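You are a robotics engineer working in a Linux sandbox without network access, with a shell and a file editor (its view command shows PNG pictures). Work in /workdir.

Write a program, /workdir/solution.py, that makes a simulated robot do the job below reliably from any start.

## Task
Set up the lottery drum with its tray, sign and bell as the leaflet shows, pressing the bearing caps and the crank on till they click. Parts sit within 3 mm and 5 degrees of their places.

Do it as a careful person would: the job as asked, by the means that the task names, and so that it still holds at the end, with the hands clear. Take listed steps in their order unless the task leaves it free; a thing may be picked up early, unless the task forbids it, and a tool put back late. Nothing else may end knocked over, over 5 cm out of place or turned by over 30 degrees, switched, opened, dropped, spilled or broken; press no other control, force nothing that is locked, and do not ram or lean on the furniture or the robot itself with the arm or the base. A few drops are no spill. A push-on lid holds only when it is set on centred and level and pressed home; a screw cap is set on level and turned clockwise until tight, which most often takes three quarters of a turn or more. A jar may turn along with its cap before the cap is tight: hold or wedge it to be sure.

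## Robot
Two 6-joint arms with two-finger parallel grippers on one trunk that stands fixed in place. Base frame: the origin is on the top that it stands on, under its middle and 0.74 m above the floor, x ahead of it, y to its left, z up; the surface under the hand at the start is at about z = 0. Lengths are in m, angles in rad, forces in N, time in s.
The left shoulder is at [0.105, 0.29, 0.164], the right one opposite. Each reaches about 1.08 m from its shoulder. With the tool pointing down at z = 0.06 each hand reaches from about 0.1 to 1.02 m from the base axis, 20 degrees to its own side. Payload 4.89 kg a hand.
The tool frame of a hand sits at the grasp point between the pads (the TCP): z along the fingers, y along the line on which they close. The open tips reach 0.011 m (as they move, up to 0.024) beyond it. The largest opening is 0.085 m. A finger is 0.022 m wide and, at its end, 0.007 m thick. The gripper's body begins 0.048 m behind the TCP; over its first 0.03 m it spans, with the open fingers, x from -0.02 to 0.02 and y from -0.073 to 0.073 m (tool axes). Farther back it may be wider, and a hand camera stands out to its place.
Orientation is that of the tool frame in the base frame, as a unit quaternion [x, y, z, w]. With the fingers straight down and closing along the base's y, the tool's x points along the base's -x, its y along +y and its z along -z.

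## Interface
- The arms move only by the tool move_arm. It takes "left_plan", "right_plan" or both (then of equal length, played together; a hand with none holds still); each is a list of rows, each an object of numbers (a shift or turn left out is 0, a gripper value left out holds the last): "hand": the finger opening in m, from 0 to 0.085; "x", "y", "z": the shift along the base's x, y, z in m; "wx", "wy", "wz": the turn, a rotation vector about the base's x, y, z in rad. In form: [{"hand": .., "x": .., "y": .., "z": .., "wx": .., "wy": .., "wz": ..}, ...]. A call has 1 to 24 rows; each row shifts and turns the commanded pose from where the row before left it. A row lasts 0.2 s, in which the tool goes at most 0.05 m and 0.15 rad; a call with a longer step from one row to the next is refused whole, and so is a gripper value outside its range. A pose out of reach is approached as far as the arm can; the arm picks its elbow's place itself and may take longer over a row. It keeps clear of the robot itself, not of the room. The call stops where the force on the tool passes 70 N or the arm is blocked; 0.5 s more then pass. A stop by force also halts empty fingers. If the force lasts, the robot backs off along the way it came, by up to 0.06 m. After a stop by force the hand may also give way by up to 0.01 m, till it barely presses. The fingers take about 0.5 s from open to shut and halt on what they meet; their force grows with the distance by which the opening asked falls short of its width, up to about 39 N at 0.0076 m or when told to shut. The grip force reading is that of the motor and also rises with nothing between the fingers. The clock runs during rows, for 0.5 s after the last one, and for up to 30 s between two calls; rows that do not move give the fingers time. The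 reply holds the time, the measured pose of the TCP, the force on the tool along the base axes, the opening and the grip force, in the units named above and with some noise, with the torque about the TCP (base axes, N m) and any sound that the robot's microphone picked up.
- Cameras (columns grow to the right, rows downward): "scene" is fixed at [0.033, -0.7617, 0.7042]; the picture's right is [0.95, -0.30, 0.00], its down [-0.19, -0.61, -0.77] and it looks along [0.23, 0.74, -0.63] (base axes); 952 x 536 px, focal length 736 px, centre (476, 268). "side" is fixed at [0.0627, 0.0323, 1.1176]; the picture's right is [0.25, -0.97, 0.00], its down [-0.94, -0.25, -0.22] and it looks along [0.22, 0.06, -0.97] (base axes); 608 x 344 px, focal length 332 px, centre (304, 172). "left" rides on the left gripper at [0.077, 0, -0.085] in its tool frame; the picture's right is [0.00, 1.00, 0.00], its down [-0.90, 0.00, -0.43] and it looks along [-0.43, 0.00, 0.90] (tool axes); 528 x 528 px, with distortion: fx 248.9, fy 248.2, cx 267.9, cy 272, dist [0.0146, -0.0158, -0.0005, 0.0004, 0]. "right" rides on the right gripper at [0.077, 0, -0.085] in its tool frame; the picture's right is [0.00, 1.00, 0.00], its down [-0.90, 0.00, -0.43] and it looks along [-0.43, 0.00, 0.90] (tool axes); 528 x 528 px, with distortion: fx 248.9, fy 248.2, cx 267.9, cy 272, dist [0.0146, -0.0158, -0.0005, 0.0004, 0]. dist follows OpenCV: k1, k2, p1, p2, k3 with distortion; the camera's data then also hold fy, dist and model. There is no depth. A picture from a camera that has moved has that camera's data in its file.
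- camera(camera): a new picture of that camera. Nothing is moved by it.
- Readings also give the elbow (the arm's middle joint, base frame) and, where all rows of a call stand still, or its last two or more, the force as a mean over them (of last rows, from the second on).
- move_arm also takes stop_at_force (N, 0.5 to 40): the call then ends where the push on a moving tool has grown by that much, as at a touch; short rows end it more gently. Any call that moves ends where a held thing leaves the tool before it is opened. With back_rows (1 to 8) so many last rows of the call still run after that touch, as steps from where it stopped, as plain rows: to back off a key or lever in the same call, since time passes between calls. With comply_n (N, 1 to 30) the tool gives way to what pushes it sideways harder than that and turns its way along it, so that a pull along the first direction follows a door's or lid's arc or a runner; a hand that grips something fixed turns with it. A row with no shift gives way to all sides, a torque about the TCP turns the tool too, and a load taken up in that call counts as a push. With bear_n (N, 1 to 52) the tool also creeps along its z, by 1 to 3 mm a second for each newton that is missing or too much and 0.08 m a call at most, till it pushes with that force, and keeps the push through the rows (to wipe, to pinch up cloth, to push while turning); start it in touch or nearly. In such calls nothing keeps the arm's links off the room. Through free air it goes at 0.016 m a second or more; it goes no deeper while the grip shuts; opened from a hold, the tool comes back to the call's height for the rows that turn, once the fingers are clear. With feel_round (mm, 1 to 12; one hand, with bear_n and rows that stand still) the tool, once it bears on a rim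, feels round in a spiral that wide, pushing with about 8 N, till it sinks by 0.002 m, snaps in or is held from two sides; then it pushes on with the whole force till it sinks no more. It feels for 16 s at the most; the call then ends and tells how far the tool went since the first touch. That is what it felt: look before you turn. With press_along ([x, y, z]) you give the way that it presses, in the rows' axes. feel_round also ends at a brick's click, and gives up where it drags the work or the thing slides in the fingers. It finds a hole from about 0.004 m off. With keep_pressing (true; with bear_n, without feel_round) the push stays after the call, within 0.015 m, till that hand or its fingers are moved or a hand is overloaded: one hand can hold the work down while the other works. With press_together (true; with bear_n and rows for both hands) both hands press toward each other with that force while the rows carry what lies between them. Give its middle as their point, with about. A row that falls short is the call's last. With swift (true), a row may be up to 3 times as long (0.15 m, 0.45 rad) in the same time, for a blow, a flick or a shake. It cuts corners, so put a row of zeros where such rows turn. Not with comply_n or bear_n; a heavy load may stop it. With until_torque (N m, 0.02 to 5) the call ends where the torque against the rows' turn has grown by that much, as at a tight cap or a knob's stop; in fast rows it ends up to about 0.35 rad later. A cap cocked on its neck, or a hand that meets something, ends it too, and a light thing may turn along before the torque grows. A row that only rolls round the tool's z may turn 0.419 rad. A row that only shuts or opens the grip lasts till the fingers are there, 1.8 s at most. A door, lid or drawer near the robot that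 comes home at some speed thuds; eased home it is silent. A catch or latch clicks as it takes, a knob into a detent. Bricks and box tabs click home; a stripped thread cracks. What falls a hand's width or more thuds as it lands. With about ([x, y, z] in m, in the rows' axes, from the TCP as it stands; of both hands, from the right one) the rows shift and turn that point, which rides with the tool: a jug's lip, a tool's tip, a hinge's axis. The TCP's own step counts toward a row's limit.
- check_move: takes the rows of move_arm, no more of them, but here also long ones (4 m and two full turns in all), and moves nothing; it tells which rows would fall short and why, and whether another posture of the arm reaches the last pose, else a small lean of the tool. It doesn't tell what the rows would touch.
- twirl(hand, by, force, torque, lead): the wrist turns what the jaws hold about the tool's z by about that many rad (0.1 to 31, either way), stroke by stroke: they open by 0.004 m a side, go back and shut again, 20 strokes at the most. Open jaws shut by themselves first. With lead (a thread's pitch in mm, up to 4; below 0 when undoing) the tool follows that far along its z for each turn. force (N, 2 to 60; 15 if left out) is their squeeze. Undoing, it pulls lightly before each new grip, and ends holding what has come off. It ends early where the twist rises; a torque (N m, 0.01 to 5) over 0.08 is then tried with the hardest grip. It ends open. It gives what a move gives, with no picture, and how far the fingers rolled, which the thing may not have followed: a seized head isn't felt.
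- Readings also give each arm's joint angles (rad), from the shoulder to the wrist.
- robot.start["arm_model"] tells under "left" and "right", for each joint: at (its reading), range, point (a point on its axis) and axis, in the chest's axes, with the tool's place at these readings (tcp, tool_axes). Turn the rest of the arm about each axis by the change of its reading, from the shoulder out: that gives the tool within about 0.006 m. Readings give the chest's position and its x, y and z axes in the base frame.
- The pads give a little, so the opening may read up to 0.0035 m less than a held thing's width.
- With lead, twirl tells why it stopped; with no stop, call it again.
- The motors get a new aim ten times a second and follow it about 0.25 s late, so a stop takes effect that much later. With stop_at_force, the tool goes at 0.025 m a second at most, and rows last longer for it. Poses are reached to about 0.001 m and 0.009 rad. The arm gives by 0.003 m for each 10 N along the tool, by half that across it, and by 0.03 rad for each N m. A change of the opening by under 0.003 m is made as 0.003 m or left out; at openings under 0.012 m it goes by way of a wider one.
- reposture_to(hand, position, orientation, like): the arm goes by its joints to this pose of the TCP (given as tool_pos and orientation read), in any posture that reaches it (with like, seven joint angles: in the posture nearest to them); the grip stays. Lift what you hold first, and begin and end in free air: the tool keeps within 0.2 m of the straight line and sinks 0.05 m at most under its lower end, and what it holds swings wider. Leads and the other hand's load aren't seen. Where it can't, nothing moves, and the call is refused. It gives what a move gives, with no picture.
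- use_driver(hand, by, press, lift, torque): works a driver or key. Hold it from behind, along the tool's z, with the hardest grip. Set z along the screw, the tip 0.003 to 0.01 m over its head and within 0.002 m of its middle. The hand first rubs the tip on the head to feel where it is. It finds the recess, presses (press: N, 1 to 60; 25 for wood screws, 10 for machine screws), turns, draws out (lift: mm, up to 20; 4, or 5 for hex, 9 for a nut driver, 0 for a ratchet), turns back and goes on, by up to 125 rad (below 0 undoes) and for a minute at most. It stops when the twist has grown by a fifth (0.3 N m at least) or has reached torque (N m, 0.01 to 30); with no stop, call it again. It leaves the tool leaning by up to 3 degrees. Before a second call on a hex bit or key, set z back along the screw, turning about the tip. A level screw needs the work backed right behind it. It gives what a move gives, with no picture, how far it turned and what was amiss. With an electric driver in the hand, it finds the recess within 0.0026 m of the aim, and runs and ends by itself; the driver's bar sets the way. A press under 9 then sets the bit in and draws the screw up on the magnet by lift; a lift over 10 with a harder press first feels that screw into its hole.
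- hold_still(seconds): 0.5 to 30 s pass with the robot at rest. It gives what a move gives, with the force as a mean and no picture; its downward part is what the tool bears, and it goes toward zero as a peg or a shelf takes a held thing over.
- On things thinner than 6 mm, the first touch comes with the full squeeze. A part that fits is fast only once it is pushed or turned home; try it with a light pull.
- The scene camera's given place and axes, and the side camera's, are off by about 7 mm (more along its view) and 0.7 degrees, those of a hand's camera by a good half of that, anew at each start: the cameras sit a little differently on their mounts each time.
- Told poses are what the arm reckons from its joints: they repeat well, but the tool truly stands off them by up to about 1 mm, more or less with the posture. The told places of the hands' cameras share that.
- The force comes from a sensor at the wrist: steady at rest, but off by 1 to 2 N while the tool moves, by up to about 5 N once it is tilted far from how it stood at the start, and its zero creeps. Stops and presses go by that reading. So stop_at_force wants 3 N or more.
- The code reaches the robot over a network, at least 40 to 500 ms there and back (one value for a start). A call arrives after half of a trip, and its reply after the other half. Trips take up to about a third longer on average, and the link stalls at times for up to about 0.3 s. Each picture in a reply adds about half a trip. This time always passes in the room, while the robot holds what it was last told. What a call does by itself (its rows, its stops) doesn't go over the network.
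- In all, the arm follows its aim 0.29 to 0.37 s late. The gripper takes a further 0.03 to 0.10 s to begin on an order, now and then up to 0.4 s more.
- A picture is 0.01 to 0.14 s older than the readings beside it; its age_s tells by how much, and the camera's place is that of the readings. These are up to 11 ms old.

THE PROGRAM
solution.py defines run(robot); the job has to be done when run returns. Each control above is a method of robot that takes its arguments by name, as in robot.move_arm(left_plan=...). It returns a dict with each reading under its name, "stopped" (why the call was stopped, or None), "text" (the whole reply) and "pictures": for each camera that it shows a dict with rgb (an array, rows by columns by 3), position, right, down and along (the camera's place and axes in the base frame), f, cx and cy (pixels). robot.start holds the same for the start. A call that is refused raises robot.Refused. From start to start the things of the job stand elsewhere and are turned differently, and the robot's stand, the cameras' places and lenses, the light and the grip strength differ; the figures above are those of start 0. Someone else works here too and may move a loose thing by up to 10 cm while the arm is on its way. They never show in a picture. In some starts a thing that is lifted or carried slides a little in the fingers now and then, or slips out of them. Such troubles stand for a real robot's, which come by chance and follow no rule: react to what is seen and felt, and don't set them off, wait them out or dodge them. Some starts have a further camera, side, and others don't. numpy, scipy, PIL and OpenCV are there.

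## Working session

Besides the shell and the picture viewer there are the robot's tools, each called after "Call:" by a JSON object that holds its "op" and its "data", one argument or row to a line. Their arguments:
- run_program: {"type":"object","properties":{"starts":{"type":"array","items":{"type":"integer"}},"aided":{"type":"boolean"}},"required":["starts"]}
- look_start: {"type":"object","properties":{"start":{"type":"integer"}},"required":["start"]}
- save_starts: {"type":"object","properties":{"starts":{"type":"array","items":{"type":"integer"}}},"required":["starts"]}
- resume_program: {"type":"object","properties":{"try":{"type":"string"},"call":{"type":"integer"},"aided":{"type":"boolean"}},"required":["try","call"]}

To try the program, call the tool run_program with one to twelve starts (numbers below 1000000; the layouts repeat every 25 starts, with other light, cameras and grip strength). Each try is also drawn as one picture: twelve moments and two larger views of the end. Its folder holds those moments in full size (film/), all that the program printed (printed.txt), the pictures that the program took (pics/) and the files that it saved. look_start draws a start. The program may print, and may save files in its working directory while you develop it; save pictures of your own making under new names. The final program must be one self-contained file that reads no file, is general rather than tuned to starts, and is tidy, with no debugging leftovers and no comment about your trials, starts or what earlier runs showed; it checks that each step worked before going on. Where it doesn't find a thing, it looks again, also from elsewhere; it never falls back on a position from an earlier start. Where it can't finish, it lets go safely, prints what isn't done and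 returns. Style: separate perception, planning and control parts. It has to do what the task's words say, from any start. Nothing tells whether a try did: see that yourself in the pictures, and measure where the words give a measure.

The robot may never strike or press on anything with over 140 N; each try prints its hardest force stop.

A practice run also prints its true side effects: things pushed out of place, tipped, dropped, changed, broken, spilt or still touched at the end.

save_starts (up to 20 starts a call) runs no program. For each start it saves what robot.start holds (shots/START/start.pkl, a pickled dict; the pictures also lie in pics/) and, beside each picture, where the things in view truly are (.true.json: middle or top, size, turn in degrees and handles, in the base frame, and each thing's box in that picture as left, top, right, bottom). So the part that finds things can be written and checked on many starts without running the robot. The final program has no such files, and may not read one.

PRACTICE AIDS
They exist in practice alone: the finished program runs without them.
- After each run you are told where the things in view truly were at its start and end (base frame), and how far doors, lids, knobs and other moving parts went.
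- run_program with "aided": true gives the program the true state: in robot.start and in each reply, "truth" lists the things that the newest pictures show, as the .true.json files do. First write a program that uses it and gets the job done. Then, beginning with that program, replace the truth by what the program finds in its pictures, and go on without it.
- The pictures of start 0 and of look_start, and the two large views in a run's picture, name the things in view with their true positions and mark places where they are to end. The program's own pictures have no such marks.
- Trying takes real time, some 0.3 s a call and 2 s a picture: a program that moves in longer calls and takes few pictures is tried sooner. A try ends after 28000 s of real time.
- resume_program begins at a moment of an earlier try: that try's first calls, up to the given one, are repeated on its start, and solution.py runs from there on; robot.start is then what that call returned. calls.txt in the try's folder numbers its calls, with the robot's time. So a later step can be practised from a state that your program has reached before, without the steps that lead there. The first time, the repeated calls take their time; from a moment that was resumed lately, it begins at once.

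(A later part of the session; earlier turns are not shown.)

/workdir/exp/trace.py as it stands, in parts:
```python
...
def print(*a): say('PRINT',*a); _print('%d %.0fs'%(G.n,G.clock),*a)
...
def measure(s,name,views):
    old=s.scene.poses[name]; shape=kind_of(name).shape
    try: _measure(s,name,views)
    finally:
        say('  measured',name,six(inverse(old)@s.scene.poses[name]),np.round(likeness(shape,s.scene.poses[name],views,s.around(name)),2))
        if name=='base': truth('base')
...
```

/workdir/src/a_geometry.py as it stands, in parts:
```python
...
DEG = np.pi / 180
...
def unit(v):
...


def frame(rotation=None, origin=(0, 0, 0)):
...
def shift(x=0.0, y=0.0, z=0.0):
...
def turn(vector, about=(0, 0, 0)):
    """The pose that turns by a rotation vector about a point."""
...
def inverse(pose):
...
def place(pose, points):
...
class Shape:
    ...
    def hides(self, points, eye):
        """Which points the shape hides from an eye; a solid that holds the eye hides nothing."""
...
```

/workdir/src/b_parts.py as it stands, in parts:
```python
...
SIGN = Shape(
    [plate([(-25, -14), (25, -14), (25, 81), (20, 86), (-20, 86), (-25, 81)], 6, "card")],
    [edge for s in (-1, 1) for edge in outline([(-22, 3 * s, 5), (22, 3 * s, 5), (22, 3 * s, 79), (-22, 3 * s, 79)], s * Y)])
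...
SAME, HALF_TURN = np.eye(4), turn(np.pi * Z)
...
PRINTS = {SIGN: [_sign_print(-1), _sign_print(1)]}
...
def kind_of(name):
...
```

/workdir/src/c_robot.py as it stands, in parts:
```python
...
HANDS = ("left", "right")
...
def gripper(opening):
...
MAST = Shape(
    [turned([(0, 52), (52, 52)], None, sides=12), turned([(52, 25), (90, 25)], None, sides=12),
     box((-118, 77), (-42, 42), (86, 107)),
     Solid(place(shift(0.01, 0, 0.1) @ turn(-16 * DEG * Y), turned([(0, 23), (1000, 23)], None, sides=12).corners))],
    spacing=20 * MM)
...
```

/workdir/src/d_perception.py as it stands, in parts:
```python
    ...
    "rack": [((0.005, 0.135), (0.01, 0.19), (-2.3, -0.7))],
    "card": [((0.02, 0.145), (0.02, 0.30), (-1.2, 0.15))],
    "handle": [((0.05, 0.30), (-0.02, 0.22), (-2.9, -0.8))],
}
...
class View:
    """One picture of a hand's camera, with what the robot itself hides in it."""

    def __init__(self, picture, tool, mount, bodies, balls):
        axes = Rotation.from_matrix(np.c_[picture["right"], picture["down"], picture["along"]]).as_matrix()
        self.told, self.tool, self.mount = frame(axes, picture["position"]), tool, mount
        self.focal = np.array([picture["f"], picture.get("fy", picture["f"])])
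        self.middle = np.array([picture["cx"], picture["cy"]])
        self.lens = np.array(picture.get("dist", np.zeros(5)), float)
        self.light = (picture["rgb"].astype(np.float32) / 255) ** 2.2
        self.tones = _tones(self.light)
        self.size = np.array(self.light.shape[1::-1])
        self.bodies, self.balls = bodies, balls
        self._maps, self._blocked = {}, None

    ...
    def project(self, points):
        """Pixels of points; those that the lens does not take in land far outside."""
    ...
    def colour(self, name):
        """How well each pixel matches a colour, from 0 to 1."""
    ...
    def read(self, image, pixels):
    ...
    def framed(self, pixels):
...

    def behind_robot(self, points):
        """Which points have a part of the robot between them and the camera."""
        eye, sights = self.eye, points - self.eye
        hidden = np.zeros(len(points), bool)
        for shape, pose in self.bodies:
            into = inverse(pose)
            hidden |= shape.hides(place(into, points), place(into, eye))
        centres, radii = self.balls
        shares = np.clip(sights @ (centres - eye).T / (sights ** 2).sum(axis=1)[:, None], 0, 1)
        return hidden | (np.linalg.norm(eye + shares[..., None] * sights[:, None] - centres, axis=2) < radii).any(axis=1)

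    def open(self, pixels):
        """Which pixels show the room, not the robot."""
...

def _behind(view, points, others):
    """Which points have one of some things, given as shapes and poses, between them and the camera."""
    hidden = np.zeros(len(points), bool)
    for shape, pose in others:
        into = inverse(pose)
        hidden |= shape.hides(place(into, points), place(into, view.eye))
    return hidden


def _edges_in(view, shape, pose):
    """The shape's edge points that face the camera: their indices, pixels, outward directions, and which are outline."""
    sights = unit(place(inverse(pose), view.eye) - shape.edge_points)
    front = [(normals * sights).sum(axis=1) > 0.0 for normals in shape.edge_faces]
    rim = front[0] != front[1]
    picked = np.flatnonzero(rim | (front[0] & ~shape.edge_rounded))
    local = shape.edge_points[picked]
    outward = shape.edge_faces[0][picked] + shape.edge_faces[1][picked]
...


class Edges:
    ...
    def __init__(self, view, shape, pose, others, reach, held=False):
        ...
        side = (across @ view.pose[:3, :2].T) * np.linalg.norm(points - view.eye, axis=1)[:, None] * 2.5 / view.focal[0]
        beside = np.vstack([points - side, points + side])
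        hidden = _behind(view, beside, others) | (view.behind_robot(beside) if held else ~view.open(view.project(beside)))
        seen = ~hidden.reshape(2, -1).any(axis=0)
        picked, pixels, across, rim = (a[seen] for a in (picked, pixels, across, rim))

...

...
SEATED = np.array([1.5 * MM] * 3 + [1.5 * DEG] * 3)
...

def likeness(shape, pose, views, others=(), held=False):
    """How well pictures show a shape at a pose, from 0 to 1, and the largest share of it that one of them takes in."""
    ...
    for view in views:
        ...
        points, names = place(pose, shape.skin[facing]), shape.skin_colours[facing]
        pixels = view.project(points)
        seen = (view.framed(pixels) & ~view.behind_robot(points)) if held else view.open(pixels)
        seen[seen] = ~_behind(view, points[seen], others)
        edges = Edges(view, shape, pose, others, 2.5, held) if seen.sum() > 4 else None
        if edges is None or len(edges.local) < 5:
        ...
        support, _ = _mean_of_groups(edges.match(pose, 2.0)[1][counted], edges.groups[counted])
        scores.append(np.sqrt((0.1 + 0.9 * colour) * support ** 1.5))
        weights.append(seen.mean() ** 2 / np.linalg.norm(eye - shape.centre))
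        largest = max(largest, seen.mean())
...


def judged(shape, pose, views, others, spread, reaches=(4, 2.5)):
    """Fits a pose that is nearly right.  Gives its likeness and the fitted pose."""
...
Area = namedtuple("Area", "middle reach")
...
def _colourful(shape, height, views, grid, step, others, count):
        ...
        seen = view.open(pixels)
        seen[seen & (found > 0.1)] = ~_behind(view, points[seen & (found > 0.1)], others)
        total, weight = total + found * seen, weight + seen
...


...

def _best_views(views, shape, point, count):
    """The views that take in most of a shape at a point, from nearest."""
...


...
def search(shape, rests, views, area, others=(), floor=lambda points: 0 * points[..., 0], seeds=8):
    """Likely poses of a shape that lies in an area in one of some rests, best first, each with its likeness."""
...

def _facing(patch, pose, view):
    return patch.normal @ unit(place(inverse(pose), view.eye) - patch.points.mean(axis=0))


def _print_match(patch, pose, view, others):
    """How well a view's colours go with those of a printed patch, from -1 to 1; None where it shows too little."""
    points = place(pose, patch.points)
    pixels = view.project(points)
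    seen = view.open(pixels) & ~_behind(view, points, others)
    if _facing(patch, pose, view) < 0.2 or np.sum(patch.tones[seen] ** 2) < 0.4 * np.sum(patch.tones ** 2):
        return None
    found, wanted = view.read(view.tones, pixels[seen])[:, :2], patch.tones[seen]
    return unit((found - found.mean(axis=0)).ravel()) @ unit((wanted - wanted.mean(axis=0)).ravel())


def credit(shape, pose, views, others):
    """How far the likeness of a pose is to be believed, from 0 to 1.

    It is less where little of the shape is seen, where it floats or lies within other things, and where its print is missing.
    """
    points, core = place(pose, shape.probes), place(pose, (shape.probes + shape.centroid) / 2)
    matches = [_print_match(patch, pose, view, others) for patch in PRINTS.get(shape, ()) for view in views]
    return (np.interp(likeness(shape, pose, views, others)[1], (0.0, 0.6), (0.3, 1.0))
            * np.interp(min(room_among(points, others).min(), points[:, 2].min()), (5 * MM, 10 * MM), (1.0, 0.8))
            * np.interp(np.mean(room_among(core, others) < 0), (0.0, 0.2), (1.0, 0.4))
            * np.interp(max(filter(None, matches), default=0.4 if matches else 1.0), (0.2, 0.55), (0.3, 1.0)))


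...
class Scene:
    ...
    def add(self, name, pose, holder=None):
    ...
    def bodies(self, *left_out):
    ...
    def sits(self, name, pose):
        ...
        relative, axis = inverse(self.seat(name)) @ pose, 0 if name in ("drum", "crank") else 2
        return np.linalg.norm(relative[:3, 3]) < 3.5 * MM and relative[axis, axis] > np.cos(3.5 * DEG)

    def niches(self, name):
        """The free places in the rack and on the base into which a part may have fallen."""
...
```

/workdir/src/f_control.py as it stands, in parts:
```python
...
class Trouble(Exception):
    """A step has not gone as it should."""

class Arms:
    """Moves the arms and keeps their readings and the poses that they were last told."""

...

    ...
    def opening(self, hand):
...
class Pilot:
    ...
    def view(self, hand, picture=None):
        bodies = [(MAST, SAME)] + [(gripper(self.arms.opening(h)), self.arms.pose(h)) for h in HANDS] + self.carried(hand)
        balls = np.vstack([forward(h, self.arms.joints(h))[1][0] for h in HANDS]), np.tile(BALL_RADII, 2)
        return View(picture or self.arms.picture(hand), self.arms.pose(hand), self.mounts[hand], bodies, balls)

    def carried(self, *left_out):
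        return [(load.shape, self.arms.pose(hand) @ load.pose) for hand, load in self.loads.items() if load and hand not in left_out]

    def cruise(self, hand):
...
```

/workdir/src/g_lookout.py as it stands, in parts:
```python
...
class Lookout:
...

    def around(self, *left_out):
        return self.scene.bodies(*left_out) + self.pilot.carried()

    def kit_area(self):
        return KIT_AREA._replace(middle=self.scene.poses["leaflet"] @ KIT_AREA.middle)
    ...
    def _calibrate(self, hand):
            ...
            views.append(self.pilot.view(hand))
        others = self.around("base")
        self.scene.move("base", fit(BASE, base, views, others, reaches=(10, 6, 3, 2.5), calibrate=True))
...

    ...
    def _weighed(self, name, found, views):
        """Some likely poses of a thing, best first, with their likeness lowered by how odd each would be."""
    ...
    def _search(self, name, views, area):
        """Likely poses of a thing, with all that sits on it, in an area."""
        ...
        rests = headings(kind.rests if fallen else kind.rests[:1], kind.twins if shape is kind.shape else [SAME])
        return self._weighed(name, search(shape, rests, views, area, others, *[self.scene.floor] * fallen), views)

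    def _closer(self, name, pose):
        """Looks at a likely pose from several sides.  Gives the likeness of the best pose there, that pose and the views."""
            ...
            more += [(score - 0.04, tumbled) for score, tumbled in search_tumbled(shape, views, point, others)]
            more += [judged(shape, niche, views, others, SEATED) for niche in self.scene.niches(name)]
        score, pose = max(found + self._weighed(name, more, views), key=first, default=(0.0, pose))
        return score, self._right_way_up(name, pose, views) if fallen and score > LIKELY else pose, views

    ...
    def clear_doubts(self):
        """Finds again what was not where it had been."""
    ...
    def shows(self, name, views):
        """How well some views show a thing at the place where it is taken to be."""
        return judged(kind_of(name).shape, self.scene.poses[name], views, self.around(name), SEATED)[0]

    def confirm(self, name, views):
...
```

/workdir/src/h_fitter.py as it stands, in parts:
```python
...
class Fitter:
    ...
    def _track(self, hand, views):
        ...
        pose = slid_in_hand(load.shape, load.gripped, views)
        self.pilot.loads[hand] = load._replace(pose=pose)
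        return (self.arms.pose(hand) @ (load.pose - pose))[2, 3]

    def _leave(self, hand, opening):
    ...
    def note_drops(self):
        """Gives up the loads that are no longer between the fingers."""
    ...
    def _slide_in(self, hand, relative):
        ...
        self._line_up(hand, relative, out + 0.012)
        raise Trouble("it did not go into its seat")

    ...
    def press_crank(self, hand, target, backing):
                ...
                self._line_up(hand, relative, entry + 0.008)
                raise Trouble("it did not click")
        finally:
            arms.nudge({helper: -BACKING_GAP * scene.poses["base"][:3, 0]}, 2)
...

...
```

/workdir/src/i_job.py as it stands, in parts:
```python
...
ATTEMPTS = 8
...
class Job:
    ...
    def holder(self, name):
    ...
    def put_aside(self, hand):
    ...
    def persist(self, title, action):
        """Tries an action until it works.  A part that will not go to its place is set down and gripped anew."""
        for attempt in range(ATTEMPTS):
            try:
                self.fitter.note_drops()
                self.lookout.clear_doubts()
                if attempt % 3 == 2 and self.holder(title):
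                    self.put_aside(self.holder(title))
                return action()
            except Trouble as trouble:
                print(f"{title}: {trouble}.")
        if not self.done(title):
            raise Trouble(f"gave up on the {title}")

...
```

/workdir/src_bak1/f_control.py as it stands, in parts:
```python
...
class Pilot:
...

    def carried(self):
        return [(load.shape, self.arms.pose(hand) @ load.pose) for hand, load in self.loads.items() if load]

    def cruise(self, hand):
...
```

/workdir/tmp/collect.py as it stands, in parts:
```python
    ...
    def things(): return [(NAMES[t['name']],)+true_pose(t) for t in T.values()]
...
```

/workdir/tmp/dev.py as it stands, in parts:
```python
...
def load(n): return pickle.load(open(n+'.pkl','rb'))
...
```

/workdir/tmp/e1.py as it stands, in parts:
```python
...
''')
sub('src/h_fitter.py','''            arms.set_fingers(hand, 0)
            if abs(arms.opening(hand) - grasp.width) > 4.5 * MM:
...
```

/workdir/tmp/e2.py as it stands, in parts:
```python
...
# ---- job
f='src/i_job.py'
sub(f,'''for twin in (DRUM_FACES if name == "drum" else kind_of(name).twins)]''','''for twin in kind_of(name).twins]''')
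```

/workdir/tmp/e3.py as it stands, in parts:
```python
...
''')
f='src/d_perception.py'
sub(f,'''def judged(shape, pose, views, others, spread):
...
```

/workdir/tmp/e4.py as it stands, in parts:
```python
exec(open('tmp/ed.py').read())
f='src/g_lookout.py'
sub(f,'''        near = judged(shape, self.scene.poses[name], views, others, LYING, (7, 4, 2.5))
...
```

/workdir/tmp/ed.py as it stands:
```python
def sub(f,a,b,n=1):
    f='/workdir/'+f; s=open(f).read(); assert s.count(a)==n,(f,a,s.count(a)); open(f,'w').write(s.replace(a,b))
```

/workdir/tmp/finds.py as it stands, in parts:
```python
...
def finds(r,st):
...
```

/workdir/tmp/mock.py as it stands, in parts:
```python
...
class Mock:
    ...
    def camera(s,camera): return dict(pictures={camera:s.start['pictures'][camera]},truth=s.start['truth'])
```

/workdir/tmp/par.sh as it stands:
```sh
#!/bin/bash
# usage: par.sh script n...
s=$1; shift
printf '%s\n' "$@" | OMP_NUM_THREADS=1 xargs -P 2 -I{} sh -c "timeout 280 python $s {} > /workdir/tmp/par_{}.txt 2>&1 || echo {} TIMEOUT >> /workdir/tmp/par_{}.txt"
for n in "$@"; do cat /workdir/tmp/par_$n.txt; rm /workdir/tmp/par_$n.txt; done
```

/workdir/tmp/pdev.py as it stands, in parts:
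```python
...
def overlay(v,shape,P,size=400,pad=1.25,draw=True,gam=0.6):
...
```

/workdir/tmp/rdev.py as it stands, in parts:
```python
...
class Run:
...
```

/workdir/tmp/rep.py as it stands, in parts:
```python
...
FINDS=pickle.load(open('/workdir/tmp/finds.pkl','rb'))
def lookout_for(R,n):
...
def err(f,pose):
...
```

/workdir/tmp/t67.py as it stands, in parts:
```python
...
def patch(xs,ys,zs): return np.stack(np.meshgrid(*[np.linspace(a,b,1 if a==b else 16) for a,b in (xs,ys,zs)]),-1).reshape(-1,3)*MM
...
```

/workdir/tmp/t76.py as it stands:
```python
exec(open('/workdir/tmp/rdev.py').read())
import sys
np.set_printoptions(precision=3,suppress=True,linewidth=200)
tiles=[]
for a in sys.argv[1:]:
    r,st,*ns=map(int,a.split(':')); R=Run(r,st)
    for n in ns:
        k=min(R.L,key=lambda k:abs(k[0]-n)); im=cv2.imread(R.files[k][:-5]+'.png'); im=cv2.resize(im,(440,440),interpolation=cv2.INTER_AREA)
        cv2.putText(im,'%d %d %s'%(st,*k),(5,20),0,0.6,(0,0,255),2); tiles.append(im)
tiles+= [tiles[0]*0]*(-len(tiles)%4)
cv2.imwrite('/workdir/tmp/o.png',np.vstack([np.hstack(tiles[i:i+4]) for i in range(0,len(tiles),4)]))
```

View /workdir/tmp/o.png

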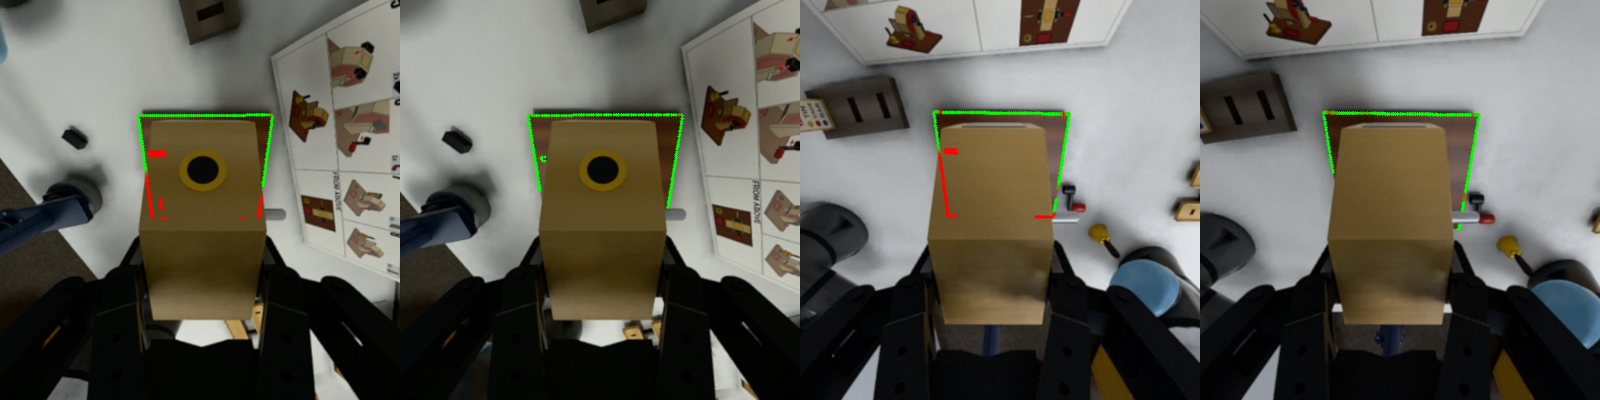

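```bash
cd /workdir; cat > tmp/e5.py <<'EOF'
exec(open('tmp/ed.py').read())
f='src/d_perception.py'
sub(f,'''    """One picture of a hand's camera, with what the robot itself hides in it."""

    def __init__(self, picture, tool, mount, bodies, balls):''','''    """One picture of a hand's camera, with the robot's own parts and the loads that hide things in it."""

    def __init__(self, picture, tool, mount, bodies, balls, loads=()):''')
sub(f,'''        self.bodies, self.balls = bodies, balls
''','''        self.bodies, self.balls, self.loads = bodies, balls, loads
''')
sub(f,'''        eye, sights = self.eye, points - self.eye
        hidden = np.zeros(len(points), bool)
        for shape, pose in self.bodies:
            into = inverse(pose)
            hidden |= shape.hides(place(into, points), place(into, eye))
        centres, radii = self.balls
        shares = np.clip(sights @ (centres - eye).T / (sights ** 2).sum(axis=1)[:, None], 0, 1)
        return hidden | (np.linalg.norm(eye + shares[..., None] * sights[:, None] - centres, axis=2) < radii).any(axis=1)
''','''        eye, sights, (centres, radii) = self.eye, points - self.eye, self.balls
        shares = np.clip(sights @ (centres - eye).T / (sights ** 2).sum(axis=1)[:, None], 0, 1)
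        misses = np.linalg.norm(eye + shares[..., None] * sights[:, None] - centres, axis=2)
        return self.behind(points, self.bodies) | (misses < radii).any(axis=1)
''')
sub(f,'''    def behind_robot(self, points):''','''    def behind(self, points, bodies):
        """Which points have one of some things, given as shapes and poses, between them and the camera."""
        hidden = np.zeros(len(points), bool)
        for shape, pose in bodies:
            into = inverse(pose)
            hidden |= shape.hides(place(into, points), place(into, self.eye))
        return hidden

    def behind_robot(self, points):''')
s=open(f).read(); a=s.index('\n\ndef _behind(view'); b=s.index('def _edges_in')
s=s[:a]+'''
    def sees(self, points, others, held=False):
        """Which points are in plain sight among some things.  Those of a held part may lie right beside the fingers."""
        pixels = self.project(points)
        if held:
            return self.framed(pixels) & ~self.behind_robot(points)
        seen = self.open(pixels)
        seen[seen] = ~self.behind(points[seen], [*others, *self.loads])
        return seen


'''+s[b:]; open(f,'w').write(s)
sub(f,'''        beside = np.vstack([points - side, points + side])
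        hidden = _behind(view, beside, others) | (view.behind_robot(beside) if held else ~view.open(view.project(beside)))
        seen = ~hidden.reshape(2, -1).any(axis=0)
''','''        seen = view.sees(np.vstack([points - side, points + side]), others, held).reshape(2, -1).all(axis=0)
''')
sub(f,'''        pixels = view.project(points)
        seen = (view.framed(pixels) & ~view.behind_robot(points)) if held else view.open(pixels)
        seen[seen] = ~_behind(view, points[seen], others)
''','''        pixels, seen = view.project(points), view.sees(points, others, held)
''')
sub(f,'''~_behind(view, points[seen & (found > 0.1)], others)''','''view.sees(points[seen & (found > 0.1)], others)''')
sub(f,'''    pixels = view.project(points)
    seen = view.open(pixels) & ~_behind(view, points, others)
''','''    seen = view.sees(points, others)
''')
sub(f,'view.read(view.tones, pixels[seen])[:, :2]','view.read(view.tones, view.project(points[seen]))[:, :2]')
sub(f,'''        pixels = view.project(points)
        if _facing(patch, pose, view) > 0.55 and np.mean(view.open(pixels) & ~_behind(view, points, others)) > 0.95:
''','''        if _facing(patch, pose, view) > 0.55 and view.sees(points, others).mean() > 0.95:
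            pixels = view.project(points)
''')
f='src/f_control.py'
sub(f,'''        bodies = [(MAST, SAME)] + [(gripper(self.arms.opening(h)), self.arms.pose(h)) for h in HANDS] + self.carried(hand)
''','''        bodies = [(MAST, SAME)] + [(gripper(self.arms.opening(h)), self.arms.pose(h)) for h in HANDS]
''')
sub(f,'self.mounts[hand], bodies, balls)','self.mounts[hand], bodies, balls, self.carried())')
sub(f,'''    def carried(self, *left_out):
        return [(load.shape, self.arms.pose(hand) @ load.pose) for hand, load in self.loads.items() if load and hand not in left_out]
''','''    def carried(self):
        return [(load.shape, self.arms.pose(hand) @ load.pose) for hand, load in self.loads.items() if load]
''')
f='src/g_lookout.py'
sub(f,'''    def around(self, *left_out):
        return self.scene.bodies(*left_out) + self.pilot.carried()

''','')
s=open(f).read().replace('self.around(','self.scene.bodies('); open(f,'w').write(s)
f='src/h_fitter.py'
sub(f,'''        self.pilot.loads[hand] = load._replace(pose=pose)
''','''        self.pilot.loads[hand] = load._replace(pose=pose)
        views[-1].loads = self.pilot.carried()
''')
sub(f,'''        raise Trouble("it did not go into its seat")''','''        self.scene.doubtful.add("base")
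        raise Misfit("it did not go into its seat")''')
sub(f,'''                raise Trouble("it did not click")
        finally''','''                raise Misfit("it did not click")
        finally''')
sub('src/f_control.py','''class Arms:''','''class Misfit(Trouble):
    """A held part will not go into its place, so it may lie askew in the fingers."""


class Arms:''')
f='src/i_job.py'
sub(f,'''        for attempt in range(ATTEMPTS):
            try:
                self.fitter.note_drops()
                self.lookout.clear_doubts()
                if attempt % 3 == 2 and self.holder(title):
                    self.put_aside(self.holder(title))
                return action()
            except Trouble as trouble:
                print(f"{title}: {trouble}.")
''','''        misfit = False
        for attempt in range(ATTEMPTS):
            try:
                self.fitter.note_drops()
                if self.holder(title) and (misfit or attempt % 3 == 2):
                    self.put_aside(self.holder(title))
                self.lookout.clear_doubts()
                return action()
            except Trouble as trouble:
                print(f"{title}: {trouble}.")
                misfit = isinstance(trouble, Misfit)
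''')
s=open('exp/trace.py').read().replace('s.around(name)','s.scene.bodies(name)'); open('exp/trace.py','w').write(s)
EOF
python tmp/e5.py; grep -n "_behind\|around(\|unevenness\|PLAIN_P" src/*.py; grep -n "scene.bodies" src/g_lookout.py
cat > tmp/t99.py <<'EOF'
# replays a logged find with the new code: wide searches (rank of the true lead) and closer looks
exec(open('/workdir/tmp/rep.py').read())
i=int(sys.argv[1]); f=FINDS[i]; R=Run(f['r'],f['st']); name=f['name']; out=[]; views=[]; t=time.process_time()
for n,spot in f['wide'][:2]:
    L=lookout_for(R,n); views.append(R.view(n)); found=L._search(name,views,Area(shift(*spot[:2]),(0.2,0.2))); keep=[]
    for s,p in found:
        c=place(p,kind_of(name).shape.centre)
        if all(np.linalg.norm(c-o)>max(0.025,0.8*kind_of(name).shape.radius) for _,_,o in keep): keep.append((s,p,c))
    vis=f['true'] and views[-1].open(views[-1].project(np.array([f['true']['centre']])))[0] and np.abs(np.array(f['true']['centre'])-spot)[:2].max()<0.2
    out.append(('W' if vis else 'w')+'['+' '.join(('T' if err(f,p)[0]<40 else '')+'%.2f'%s for s,p,_ in keep[:4])+']')
for c in f['closer'][:int(os.environ.get('NC',9))]:
    if len(c['ns'])<3: continue
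    L=lookout_for(R,c['ns'][0]); vs=iter([R.view(n) for n in c['ns']])
    def look(*a,**k):
        v=next(vs,None)
        if v is None: raise Trouble('none')
        return v
    L.look_at=look; s,p,_=L._closer(name,shift(*c['point']-kind_of(name).shape.centre)); e=err(f,p)
    out.append('%.2f'%s+('(T %.0f %.0f)'%e if e[0]<40 else ''))
print(i,name,*out,'%.0fs'%(time.process_time()-t))
EOF
(tmp/par.sh tmp/t99.py 1 67 71 72 73 84 91 92 93 97 112 120 124 125 146 152 153 154 155 158 14 80 109 96 150 82 127 128 129 137 138 57 58 59 68 94 117 99 101 102 103 142 143 110 106 76 7 > tmp/t99.txt 2>&1 &) ; sleep 560; cat tmp/par_*.txt
```

```text
src/d_perception.py:495:def walls_around(leaflet, views):
src/g_lookout.py:37:        scene.walls = walls_around(scene.poses["leaflet"], views)
25:        bodies = self.scene.bodies(*left_out) + [(MAST, SAME), (ARM_FEET, SAME)]
72:        others = self.scene.bodies("base")
80:        return shape, self.scene.bodies(*scene.group(name)) + [(MAST, SAME), (ARM_FEET, SAME)]
211:        return judged(kind_of(name).shape, self.scene.poses[name], views, self.scene.bodies(name), SEATED)[0]
221:        shape, others = kind_of(name).shape, self.scene.bodies(name)
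236:            shape, pose, others = kind_of(name).shape, scene.poses[name], self.scene.bodies(name)
250:        others = self.scene.bodies(*scene.group("drum"))
1 sign W[0.17 0.13 0.07] 0.65(T 0 -0) 0.62(T 1 1) 24s
109 cap 2 W[T0.94 0.69 0.62 0.62] 0.89(T 1 -0) 11s
112 sign W[T0.64 0.37 0.16 0.08] 0.72(T 1 0) 13s
120 sign W[T0.62 0.19 0.17 0.11] 0.13 20s
124 sign W[T0.47 0.33 0.19 0.12] 0.24 16s
125 sign w[0.33 0.27 0.16 0.16] w[0.30 0.14 0.14 0.12] 0.12 0.12 0.13 0.10 0.13 0.11 0.72(T 1 0) 110s
127 cap 1 W[T0.92 0.75 0.63] W[T0.66 0.54 0.29 0.09] 0.75(T 2 1) 0.24 0.46 0.55 0.29 0.38 70s
128 cap 1 w[0.72 0.35 0.32 0.21] w[0.32 0.31 0.18] 0.27 0.46 0.44 0.45 0.39 0.43 0.41 0.39 0.40 106s
129 cap 1 w[0.76 0.72 0.72] w[0.57 0.53 0.53 0.49] 0.48 0.44 0.47 0.41 0.47 0.64(T 1 -0) 0.18 0.32 96s
137 cap 1 W[T0.68 0.31 0.30] W[T0.72 0.42 0.26] 0.43 0.44 0.62(T 1 1) 0.46 0.39 0.36 77s
138 cap 1 W[T0.72 0.70 0.30] W[T0.71 0.66 0.44] 0.38 0.33 0.62(T 1 0) 0.37 59s
14 cap 1 w[0.86 0.80 0.27] 0.40 0.90 21s
146 sign W[T0.58 0.36 0.21 0.17] 0.15 0.67(T 1 -0) 31s
150 cap 1 W[T0.92 0.60 0.25] 0.92(T 2 0) 11s
152 sign W[T0.47 0.12 0.08 0.07] 0.65(T 1 -1) 15s
153 sign W[T0.41 0.29 0.18 0.13] 0.55(T 3 -1) 16s
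154 sign W[T0.70 0.23 0.16 0.04] 0.55(T 1 0) 0.15 27s
155 sign W[T0.69 0.35 0.23 0.21] 0.13 0.66(T 0 -0) 26s
158 sign W[0.40 0.22 0.17 T0.15] 0.15 18s
57 post 1 W[0.36 0.30 0.28 T0.27] 0.83(T 5 -2) 11s
58 post 1 W[0.31 T0.26 0.14] 0.55(T 5 0) 0.40(T 26 -26) 25s
67 sign W[T0.66 T0.16 0.07] 0.61(T 2 0) 10s
68 post 1 W[0.24 0.04] 0.85(T 1 0) 12s
71 sign W[T0.62 0.31 0.23 0.21] 0.66(T 1 2) 14s
72 sign W[T0.57 T0.42 0.30 0.17] 0.63(T 1 -2) 18s
73 sign W[T0.58 0.24 0.14 0.12] 0.59(T 1 -0) 16s
80 cap 1 w[0.73 0.73 0.71 0.47] w[0.91 0.61 0.48 0.31] 0.47 0.49 0.92 37s
82 cap 2 W[T0.97 0.51 0.27 0.26] 0.94(T 1 0) 12s
84 sign W[T0.54 0.28 0.20 0.13] 0.67(T 1 1) 13s
91 sign w[0.38 0.29 0.19 0.08] 0.34 0.36 0.10 36s
92 sign w[0.24 0.11 0.09 0.04] 0.16 15s
93 sign w[0.18 0.10 0.08 0.04] w[0.07 0.07] 0.09 0.10 0.09 0.22 0.65(T 1 -0) 63s
96 cap 1 W[T0.85 0.28 0.26 0.20] 0.87(T 1 0) 10s
97 sign W[T0.67 0.32 0.17 0.14] 0.80(T 0 0) 15s
```

```bash
cd /workdir; sleep 200; cat tmp/t99.txt | tail -14; python tmp/t76.py 22:101:532 23:136:806 23:125:57 2>&1 | tail -3; python - <<'EOF'
import pickle
A=pickle.load(open('/workdir/tmp/finds.pkl','rb'))
for i in (1,158,57): print(A[i]['wide'],A[i]['true']['centre'])
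EOF
```

```text
[(535, array([0.1 , 0.37, 0.02]))] [0.138, 0.307, 0.003]
[(806, array([ 0.37, -0.21,  0.02]))] [0.439, -0.152, 0.003]
[(56, array([0.46, 0.2 , 0.02]))] [0.444, 0.27, 0.078]
```

View /workdir/tmp/o.png

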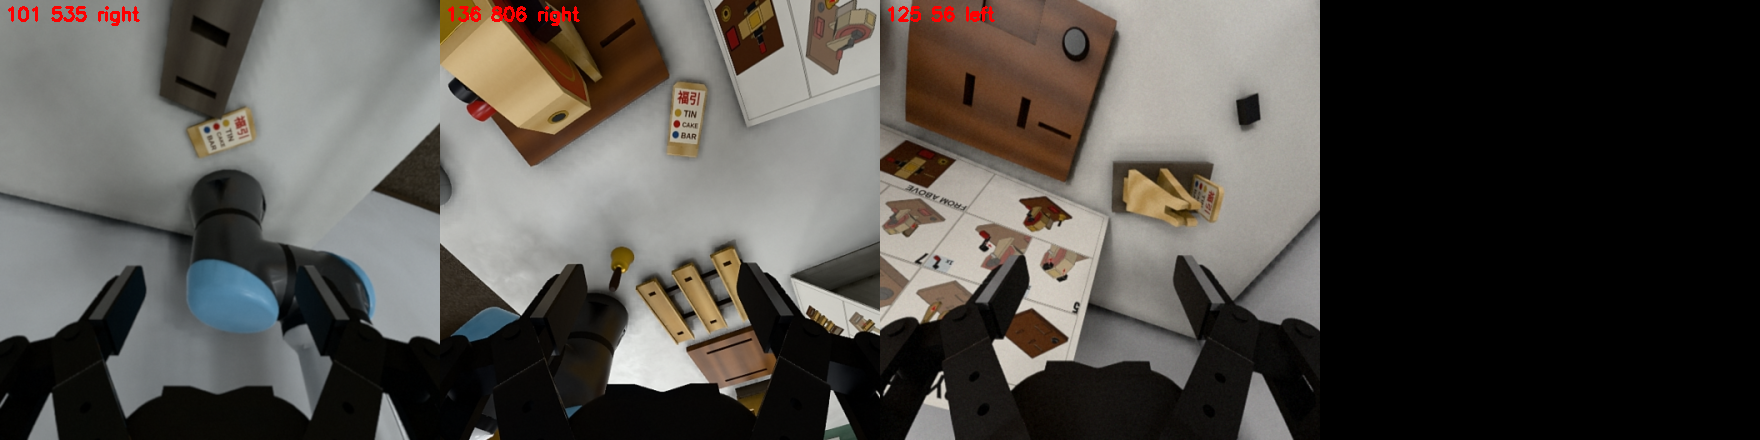

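```bash
cd /workdir; cat tmp/t99.txt | tail -16; cat > tmp/t100.py <<'EOF'
exec(open('/workdir/tmp/rep.py').read())
ims=[]
for i in (1,158,120,152,73,124):
    f=FINDS[i]; R=Run(f['r'],f['st']); v=R.view(f['wide'][0][0]); p=np.rint(v.project(np.array(f['true']['centre']))).astype(int)
    crop=lambda im: cv2.resize(cv2.getRectSubPix(im,(110,110),tuple(map(float,p))),(220,220),interpolation=cv2.INTER_NEAREST)
    g=lambda n:np.dstack([(255*v.colour(n)).astype(np.uint8)]*3)
    ims.append(np.vstack([crop(v.rgb),crop(g('card')),crop(g('wood'))])); print(i,np.percentile(v.tones[p[1]-8:p[1]+8,p[0]-8:p[0]+8].reshape(-1,3),[30,70],axis=0).round(3).tolist())
cv2.imwrite('tmp/o.png',np.hstack(ims)[...,::-1])
EOF
python tmp/t100.py
```

```text
1 [[0.019, 0.03, -0.027], [0.027, 0.034, 0.132]]
158 [[0.016, 0.029, -0.164], [0.029, 0.032, -0.0]]
120 [[0.01, 0.018, -0.07], [0.021, 0.024, 0.095]]
152 [[0.013, 0.029, -0.155], [0.023, 0.033, -0.004]]
73 [[0.019, 0.028, -0.25], [0.028, 0.031, -0.073]]
124 [[0.023, 0.028, -0.188], [0.055, 0.039, -0.057]]
```

View /workdir/tmp/o.png

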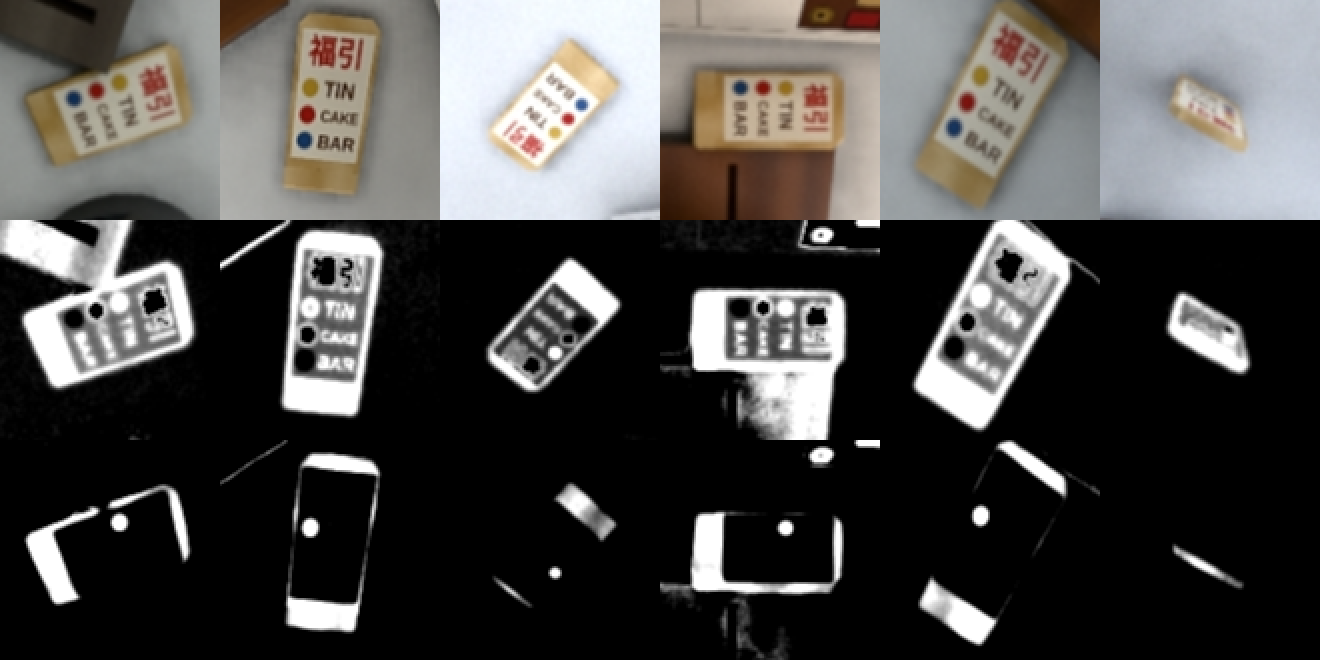

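```bash
cd /workdir; sleep 60; cat tmp/t99.txt | tail -14; cat > tmp/e6.py <<'EOF'
exec(open('tmp/ed.py').read())
f='src/d_perception.py'
sub(f,'''    "card": [((0.02, 0.145), (0.02, 0.30), (-1.2, 0.15))],
''','''    "card": [((0.02, 0.15), (0.04, 0.33), (-1.2, 0.3)), ((0.002, 0.5), (0.012, 0.07), (-0.9, 0.35))],
''')
s=open(f).read(); a=s.index('def _facing('); b=s.index('def credit('); block=s[a:b]; s=s[:a]+s[b:]
a=s.index('def likeness('); s=s[:a]+block+s[a:]; open(f,'w').write(s)
sub(f,'''    points = place(pose, patch.points)
    seen = view.sees(points, others)
    if _facing(patch, pose, view) < 0.2 or np.sum(patch.tones[seen] ** 2) < 0.4 * np.sum(patch.tones ** 2):
        return None
    found, wanted = view.read(view.tones, view.project(points[seen]))[:, :2], patch.tones[seen]
    return unit((found - found.mean(axis=0)).ravel()) @ unit((wanted - wanted.mean(axis=0)).ravel())
''','''    for patch in [patch for patch in PRINTS.get(shape, ()) if _facing(patch, pose, view) > 0.3]:
        points = place(pose, patch.points)
        seen = view.sees(points, others)
        if np.sum(patch.tones[seen] ** 2) > 0.4 * np.sum(patch.tones ** 2):
            found, wanted = view.read(view.tones, view.project(points[seen]))[:, :2], patch.tones[seen]
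            return unit((found - found.mean(axis=0)).ravel()) @ unit((wanted - wanted.mean(axis=0)).ravel())
    return None
''')
sub(f,'''def _print_match(patch, pose, view, others):
    """How well a view's colours go with those of a printed patch, from -1 to 1; None where it shows too little."""''',
'''def _print_match(shape, pose, view, others):
    """How well a view's colours go with those printed on a shape, from -1 to 1; None where it shows no print."""''')
sub(f,'''        scores.append(np.sqrt((0.1 + 0.9 * colour) * support ** 1.5))
''','''        printed = np.interp(_print_match(shape, pose, view, others) or 1.0, (0.15, 0.45), (0.35, 1.0))
        scores.append(np.sqrt((0.1 + 0.9 * colour) * support ** 1.5) * printed)
''')
sub(f,'''    It is less where little of the shape is seen, where it floats or lies within other things, and where its print is missing.
''','''    It is less where little of the shape or none of its print is in sight, and where it floats or lies within other things.
''')
sub(f,'''    matches = [_print_match(patch, pose, view, others) for patch in PRINTS.get(shape, ()) for view in views]
''','''    unread = shape in PRINTS and not any(_print_match(shape, pose, view, others) for view in views)
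''')
sub(f,'''            * np.interp(max(filter(None, matches), default=0.4 if matches else 1.0), (0.2, 0.55), (0.3, 1.0)))''','''            * (0.6 if unread else 1.0))''')
EOF
python tmp/e6.py; cat > tmp/t101.py <<'EOF'
# print match of the sign at its believed pose in all logged views (in the rack or seated)
exec(open('/workdir/tmp/rep.py').read())
R=Run(22,int(sys.argv[1])); out=[]
for k in sorted(R.L):
    l=R.L[k]
    if not l['holders'].get('sign'): continue
    v=R.view(k); P=v.scene.poses['sign']; others=v.scene.bodies('sign')+[(MAST,SAME)]
    v.loads=[(kind_of(d[0]).shape,frame(Rotation.from_quat(l['read'][h+'_orientation']).as_matrix(),l['read'][h+'_tool_pos'])@d[1]) for h,d in l['loads'].items() if d]
    if _print_match(SIGN,P,v,others) is None: continue
    s,P2=judged(SIGN,P,[v],others,SEATED); m=_print_match(SIGN,P2,v,others)
    if m is not None: out.append((round(m,2),k[0],round(s,2),round(max(_facing(p,P,v) for p in PRINTS[SIGN]),2),round(np.linalg.norm(v.eye-P[:3,3]),2)))
print(sys.argv[1],len(out),'median %.2f'%np.median([o[0] for o in out]),[tuple(map(float,o)) for o in sorted(out)[:3]])
EOF
tmp/par.sh tmp/t101.py 100 101 102 103 104 105 106 107 108 109 111
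```

```text
59 post 1 W[T0.42 0.39] 0.80(T 1 -0) 0.85(T 1 -0) 27s
68 post 1 W[0.24 0.04] 0.85(T 1 0) 12s
94 post 2 W[0.42 0.32 0.26 0.08] 0.42 0.30 0.74(T 1 0) 38s
117 post 1 W[T0.44 0.28 0.09] 0.60(T 2 -0) 14s
99 drum W[T0.75 0.26] 0.20 0.69(T 1 0) 32s
101 drum W[T0.60 0.25 0.15 0.00] W[T0.62 0.25 0.20 0.15] 0.19 0.40(T 4 -4) 0.16 0.20 71s
102 drum W[T0.57 0.28 0.21 0.12] W[T0.55 0.28 0.21] 0.19 0.41(T 6 1) 0.12 56s
103 drum W[T0.59 0.34 0.18] W[T0.64 0.31 0.18] 0.19 0.15 0.70(T 1 1) 61s
142 drum w[0.30 0.13] w[0.29 0.19] 0.15 0.11 0.15 0.54(T 2 0) 59s
143 drum w[0.28 0.14 0.07] w[0.21 0.14 0.12 0.10] 0.11 0.15 0.63(T 1 0) 45s
110 drum W[T0.48 0.22 0.16 0.16] 0.70(T 1 -0) 19s
106 crank w[0.34 0.17 0.16 0.15] w[0.25 0.21 0.19 0.17] 0.27 0.27 0.15 0.39 0.27 0.24 0.27 0.24 0.81(T 1 -0) 97s
76 bell W[T0.64 0.25 0.19 0.19] 0.65(T 1 -1) 7s
7 tray W[T0.93 T0.43] 0.85(T 1 0) 9s
100 20 median 0.81 [(0.11, 83.0, 0.23, 0.61, 0.54), (0.49, 595.0, 0.8, 0.51, 0.24), (0.61, 592.0, 0.89, 0.31, 0.38)]
101 23 median 0.79 [(0.5, 44.0, 0.81, 0.37, 0.32), (0.62, 335.0, 0.85, 0.92, 0.54), (0.68, 176.0, 0.84, 0.64, 0.52)]
102 16 median 0.78 [(0.67, 123.0, 0.85, 0.47, 0.54), (0.7, 353.0, 0.86, 0.88, 0.55), (0.71, 44.0, 0.88, 0.36, 0.33)]
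103 23 median 0.69 [(0.08, 303.0, 0.26, 0.63, 0.42), (0.24, 352.0, 0.41, 0.78, 0.56), (0.28, 481.0, 0.46, 0.36, 0.34)]
104 27 median 0.82 [(0.46, 98.0, 0.79, 0.31, 0.2), (0.72, 41.0, 0.85, 0.37, 0.32), (0.72, 614.0, 0.8, 0.47, 0.33)]
105 29 median 0.77 [(0.29, 585.0, 0.37, 0.47, 0.25), (0.35, 594.0, 0.45, 0.44, 0.27), (0.39, 566.0, 0.63, 0.48, 0.28)]
106 12 median 0.78 [(0.61, 369.0, 0.92, 0.85, 0.62), (0.61, 479.0, 0.78, 0.4, 0.4), (0.64, 507.0, 0.94, 0.3, 0.34)]
107 15 median 0.80 [(0.71, 42.0, 0.88, 0.36, 0.32), (0.72, 148.0, 0.86, 0.6, 0.53), (0.73, 53.0, 0.84, 0.55, 0.5)]
108 15 median 0.42 [(0.14, 301.0, 0.24, 0.55, 0.44), (0.14, 392.0, 0.25, 0.55, 0.44), (0.15, 283.0, 0.22, 0.55, 0.44)]
109 41 median 0.76 [(0.22, 874.0, 0.34, 0.35, 0.31), (0.49, 840.0, 0.77, 0.43, 0.39), (0.53, 826.0, 0.7, 0.51, 0.33)]
111 11 median 0.64 [(0.47, 464.0, 0.56, 0.43, 0.29), (0.52, 450.0, 0.27, 0.69, 0.3), (0.58, 96.0, 0.82, 0.36, 0.41)]
```

```bash
cd /workdir; cat > tmp/t102.py <<'EOF'
exec(open('/workdir/tmp/rep.py').read())
ims=[]
for st,n in ((105,585),(105,594),(108,301),(109,874),(103,481),(111,450)):
    R=Run(22,st); v=R.view(n); P=v.scene.poses['sign']; others=v.scene.bodies('sign'); s,P2=judged(SIGN,P,[v],others,SEATED)
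    ims.append(np.vstack([overlay(v,SIGN,P2,220,1.3,False),overlay(v,SIGN,P2,220,1.3)]))
    t=[t for t in v.l['truth'] if t['name']=='prize sign']; print(st,n,v.scene.holders['sign'],[((np.array(x['centre'])-place(P,SIGN.centre)).round(4),x['tilt']) for x in t])
cv2.imwrite('tmp/o.png',np.hstack(ims)[...,::-1])
EOF
python tmp/t102.py
```

```text
105 585 base [(array([-0., -0.,  0.]), 3)]
105 594 base [(array([-0., -0.,  0.]), 3)]
108 301 rack [(array([-0.,  0.,  0.]), 0)]
109 874 base [(array([-0.,  0.,  0.]), 3)]
103 481 base [(array([ 0.,  0., -0.]), 3)]
111 450 base [(array([-0.,  0.,  0.]), 3)]
```

View /workdir/tmp/o.png

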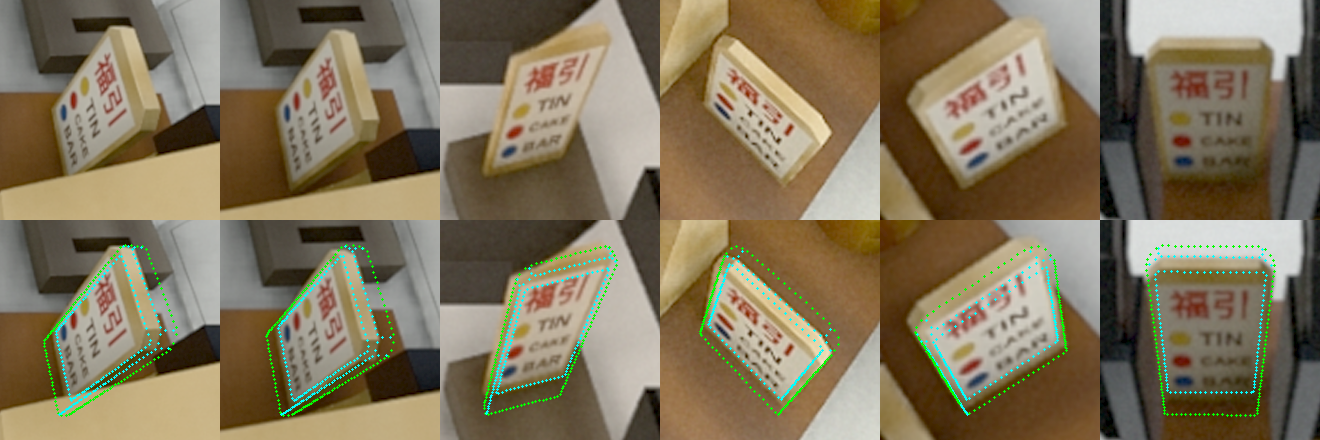

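```bash
cd /workdir; cat > tmp/e7.py <<'EOF'
exec(open('tmp/ed.py').read())
f='src/g_lookout.py'
sub(f,'''        """How well some views show a thing at the place where it is taken to be."""
        return judged(kind_of(name).shape, self.scene.poses[name], views, self.scene.bodies(name), SEATED)[0]
''','''        """How well some views show a thing at the place where it is taken to be.  The sign may lean in its slot."""
        poses = [self.scene.poses[name] @ turn(lean * DEG * X) for lean in ((0, -3, 3) if name == "sign" else (0,))]
        return max(judged(kind_of(name).shape, pose, views, self.scene.bodies(name), SEATED)[0] for pose in poses)
''')
sub(f,'''        return self._weighed(name, search(shape, rests, views, area, others, *[self.scene.floor] * fallen), views)
''','''        found = search(shape, rests, views, area, others, *[self.scene.floor] * fallen)
        for niche in self.scene.niches(name) if fallen else []:
            found.append(judged(shape, niche, best_views(views, shape, place(niche, shape.centre), 4), others, SEATED))
        return self._weighed(name, found, views)
''')
sub(f,'''            more += [judged(shape, niche, views, others, SEATED) for niche in self.scene.niches(name)]
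''','')
f='src/d_perception.py'
s=open(f).read().replace('_best_views','best_views'); open(f,'w').write(s)
sub(f,'relative[axis, axis] > np.cos(3.5 * DEG)','relative[axis, axis] > np.cos(4.2 * DEG)')
sub(f,'''    points, core = place(pose, shape.probes), place(pose, (shape.probes + shape.centroid) / 2)
''','''    points, core = place(pose, shape.probes), place(pose, (shape.probes + shape.centroid) / 2)
    views = best_views(views, shape, place(pose, shape.centre), 4)
''')
EOF
python tmp/e7.py; python - <<'EOF'
exec(open('/workdir/tmp/rep.py').read())
for st in range(100,112):
    R=Run(22,st); k=max(R.L); T={}
    for k in sorted(R.L)[-6:]: T.update({t['name']:t for t in R.L[k]['truth']})
    b,s=T['lottery drum base'],T.get('prize sign')
    if s: print(st,(place(inverse(shift(*b['centre'][:2])@turn(b['yaw']*DEG*Z)),s['centre'])*1e3).round(1),s['tilt'],end='; ')
EOF
NC=2 timeout 550 tmp/par.sh tmp/t99.py 1 158 67 72 91 92 120 124 125 146 152 153 154 68 94 112 84
```

```text
100 [-88.3  39.7  58. ] 0; 101 [272.9 295.7   3. ] 90; 102 [-87.7  39.5  58. ] 0; 103 [-87.9  38.   58. ] 3; 104 [-88.3  39.9  58. ] 0; 105 [-88.1  36.5  58. ] 3; 106 [-87.6  40.1  58. ] 0; 107 [-88.3  39.7  58. ] 0; 108 [-87.5  40.   58. ] 0; 109 [-87.5  43.3  58. ] 3; 110 [-23.6 359.9  60. ] 0; 111 [-87.3  38.5  58. ] 3; 1 sign W[T0.77 0.24 0.23 0.00] 0.75(T 0 -0) 0.76(T 1 0) 21s
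158 sign W[T0.72 0.46 0.29 0.24] 0.35 15s
67 sign W[T0.44 0.25 0.22 0.17] 0.63(T 2 0) 13s
72 sign W[T0.65 0.37 0.33 0.21] 0.72(T 1 -2) 14s
91 sign w[0.35 0.20 0.13 0.11] 0.30 0.28 24s
92 sign w[0.21 0.20 0.16 0.09] 0.18 16s
120 sign W[T0.73 0.33 0.13 0.11] 0.39 16s
124 sign W[T0.42 0.29 0.25 0.15] 0.35 14s
125 sign w[0.29 0.28 0.17 0.14] w[0.30 0.24 0.21 0.20] 0.24 0.25 34s
146 sign W[T0.67 0.42 0.20 0.18] 0.34 0.76(T 1 -0) 23s
152 sign W[T0.78 0.46 0.28 0.09] 0.75(T 1 -1) 13s
153 sign W[T0.72 0.40 0.16 0.00] 0.68(T 3 3) 16s
154 sign W[T0.79 0.24 0.18 0.13] 0.64(T 1 0) 0.18 27s
68 post 1 W[T0.84 0.07 0.05 0.04] 0.85(T 1 0) 11s
94 post 2 W[0.42 0.32 0.26 0.23] 0.42 0.30 26s
112 sign W[T0.56 0.32 0.14 0.06] 0.35(T 28 -116) 14s
84 sign W[T0.46 0.27 0.22 0.12] 0.48(T 12 -16) 12s
```

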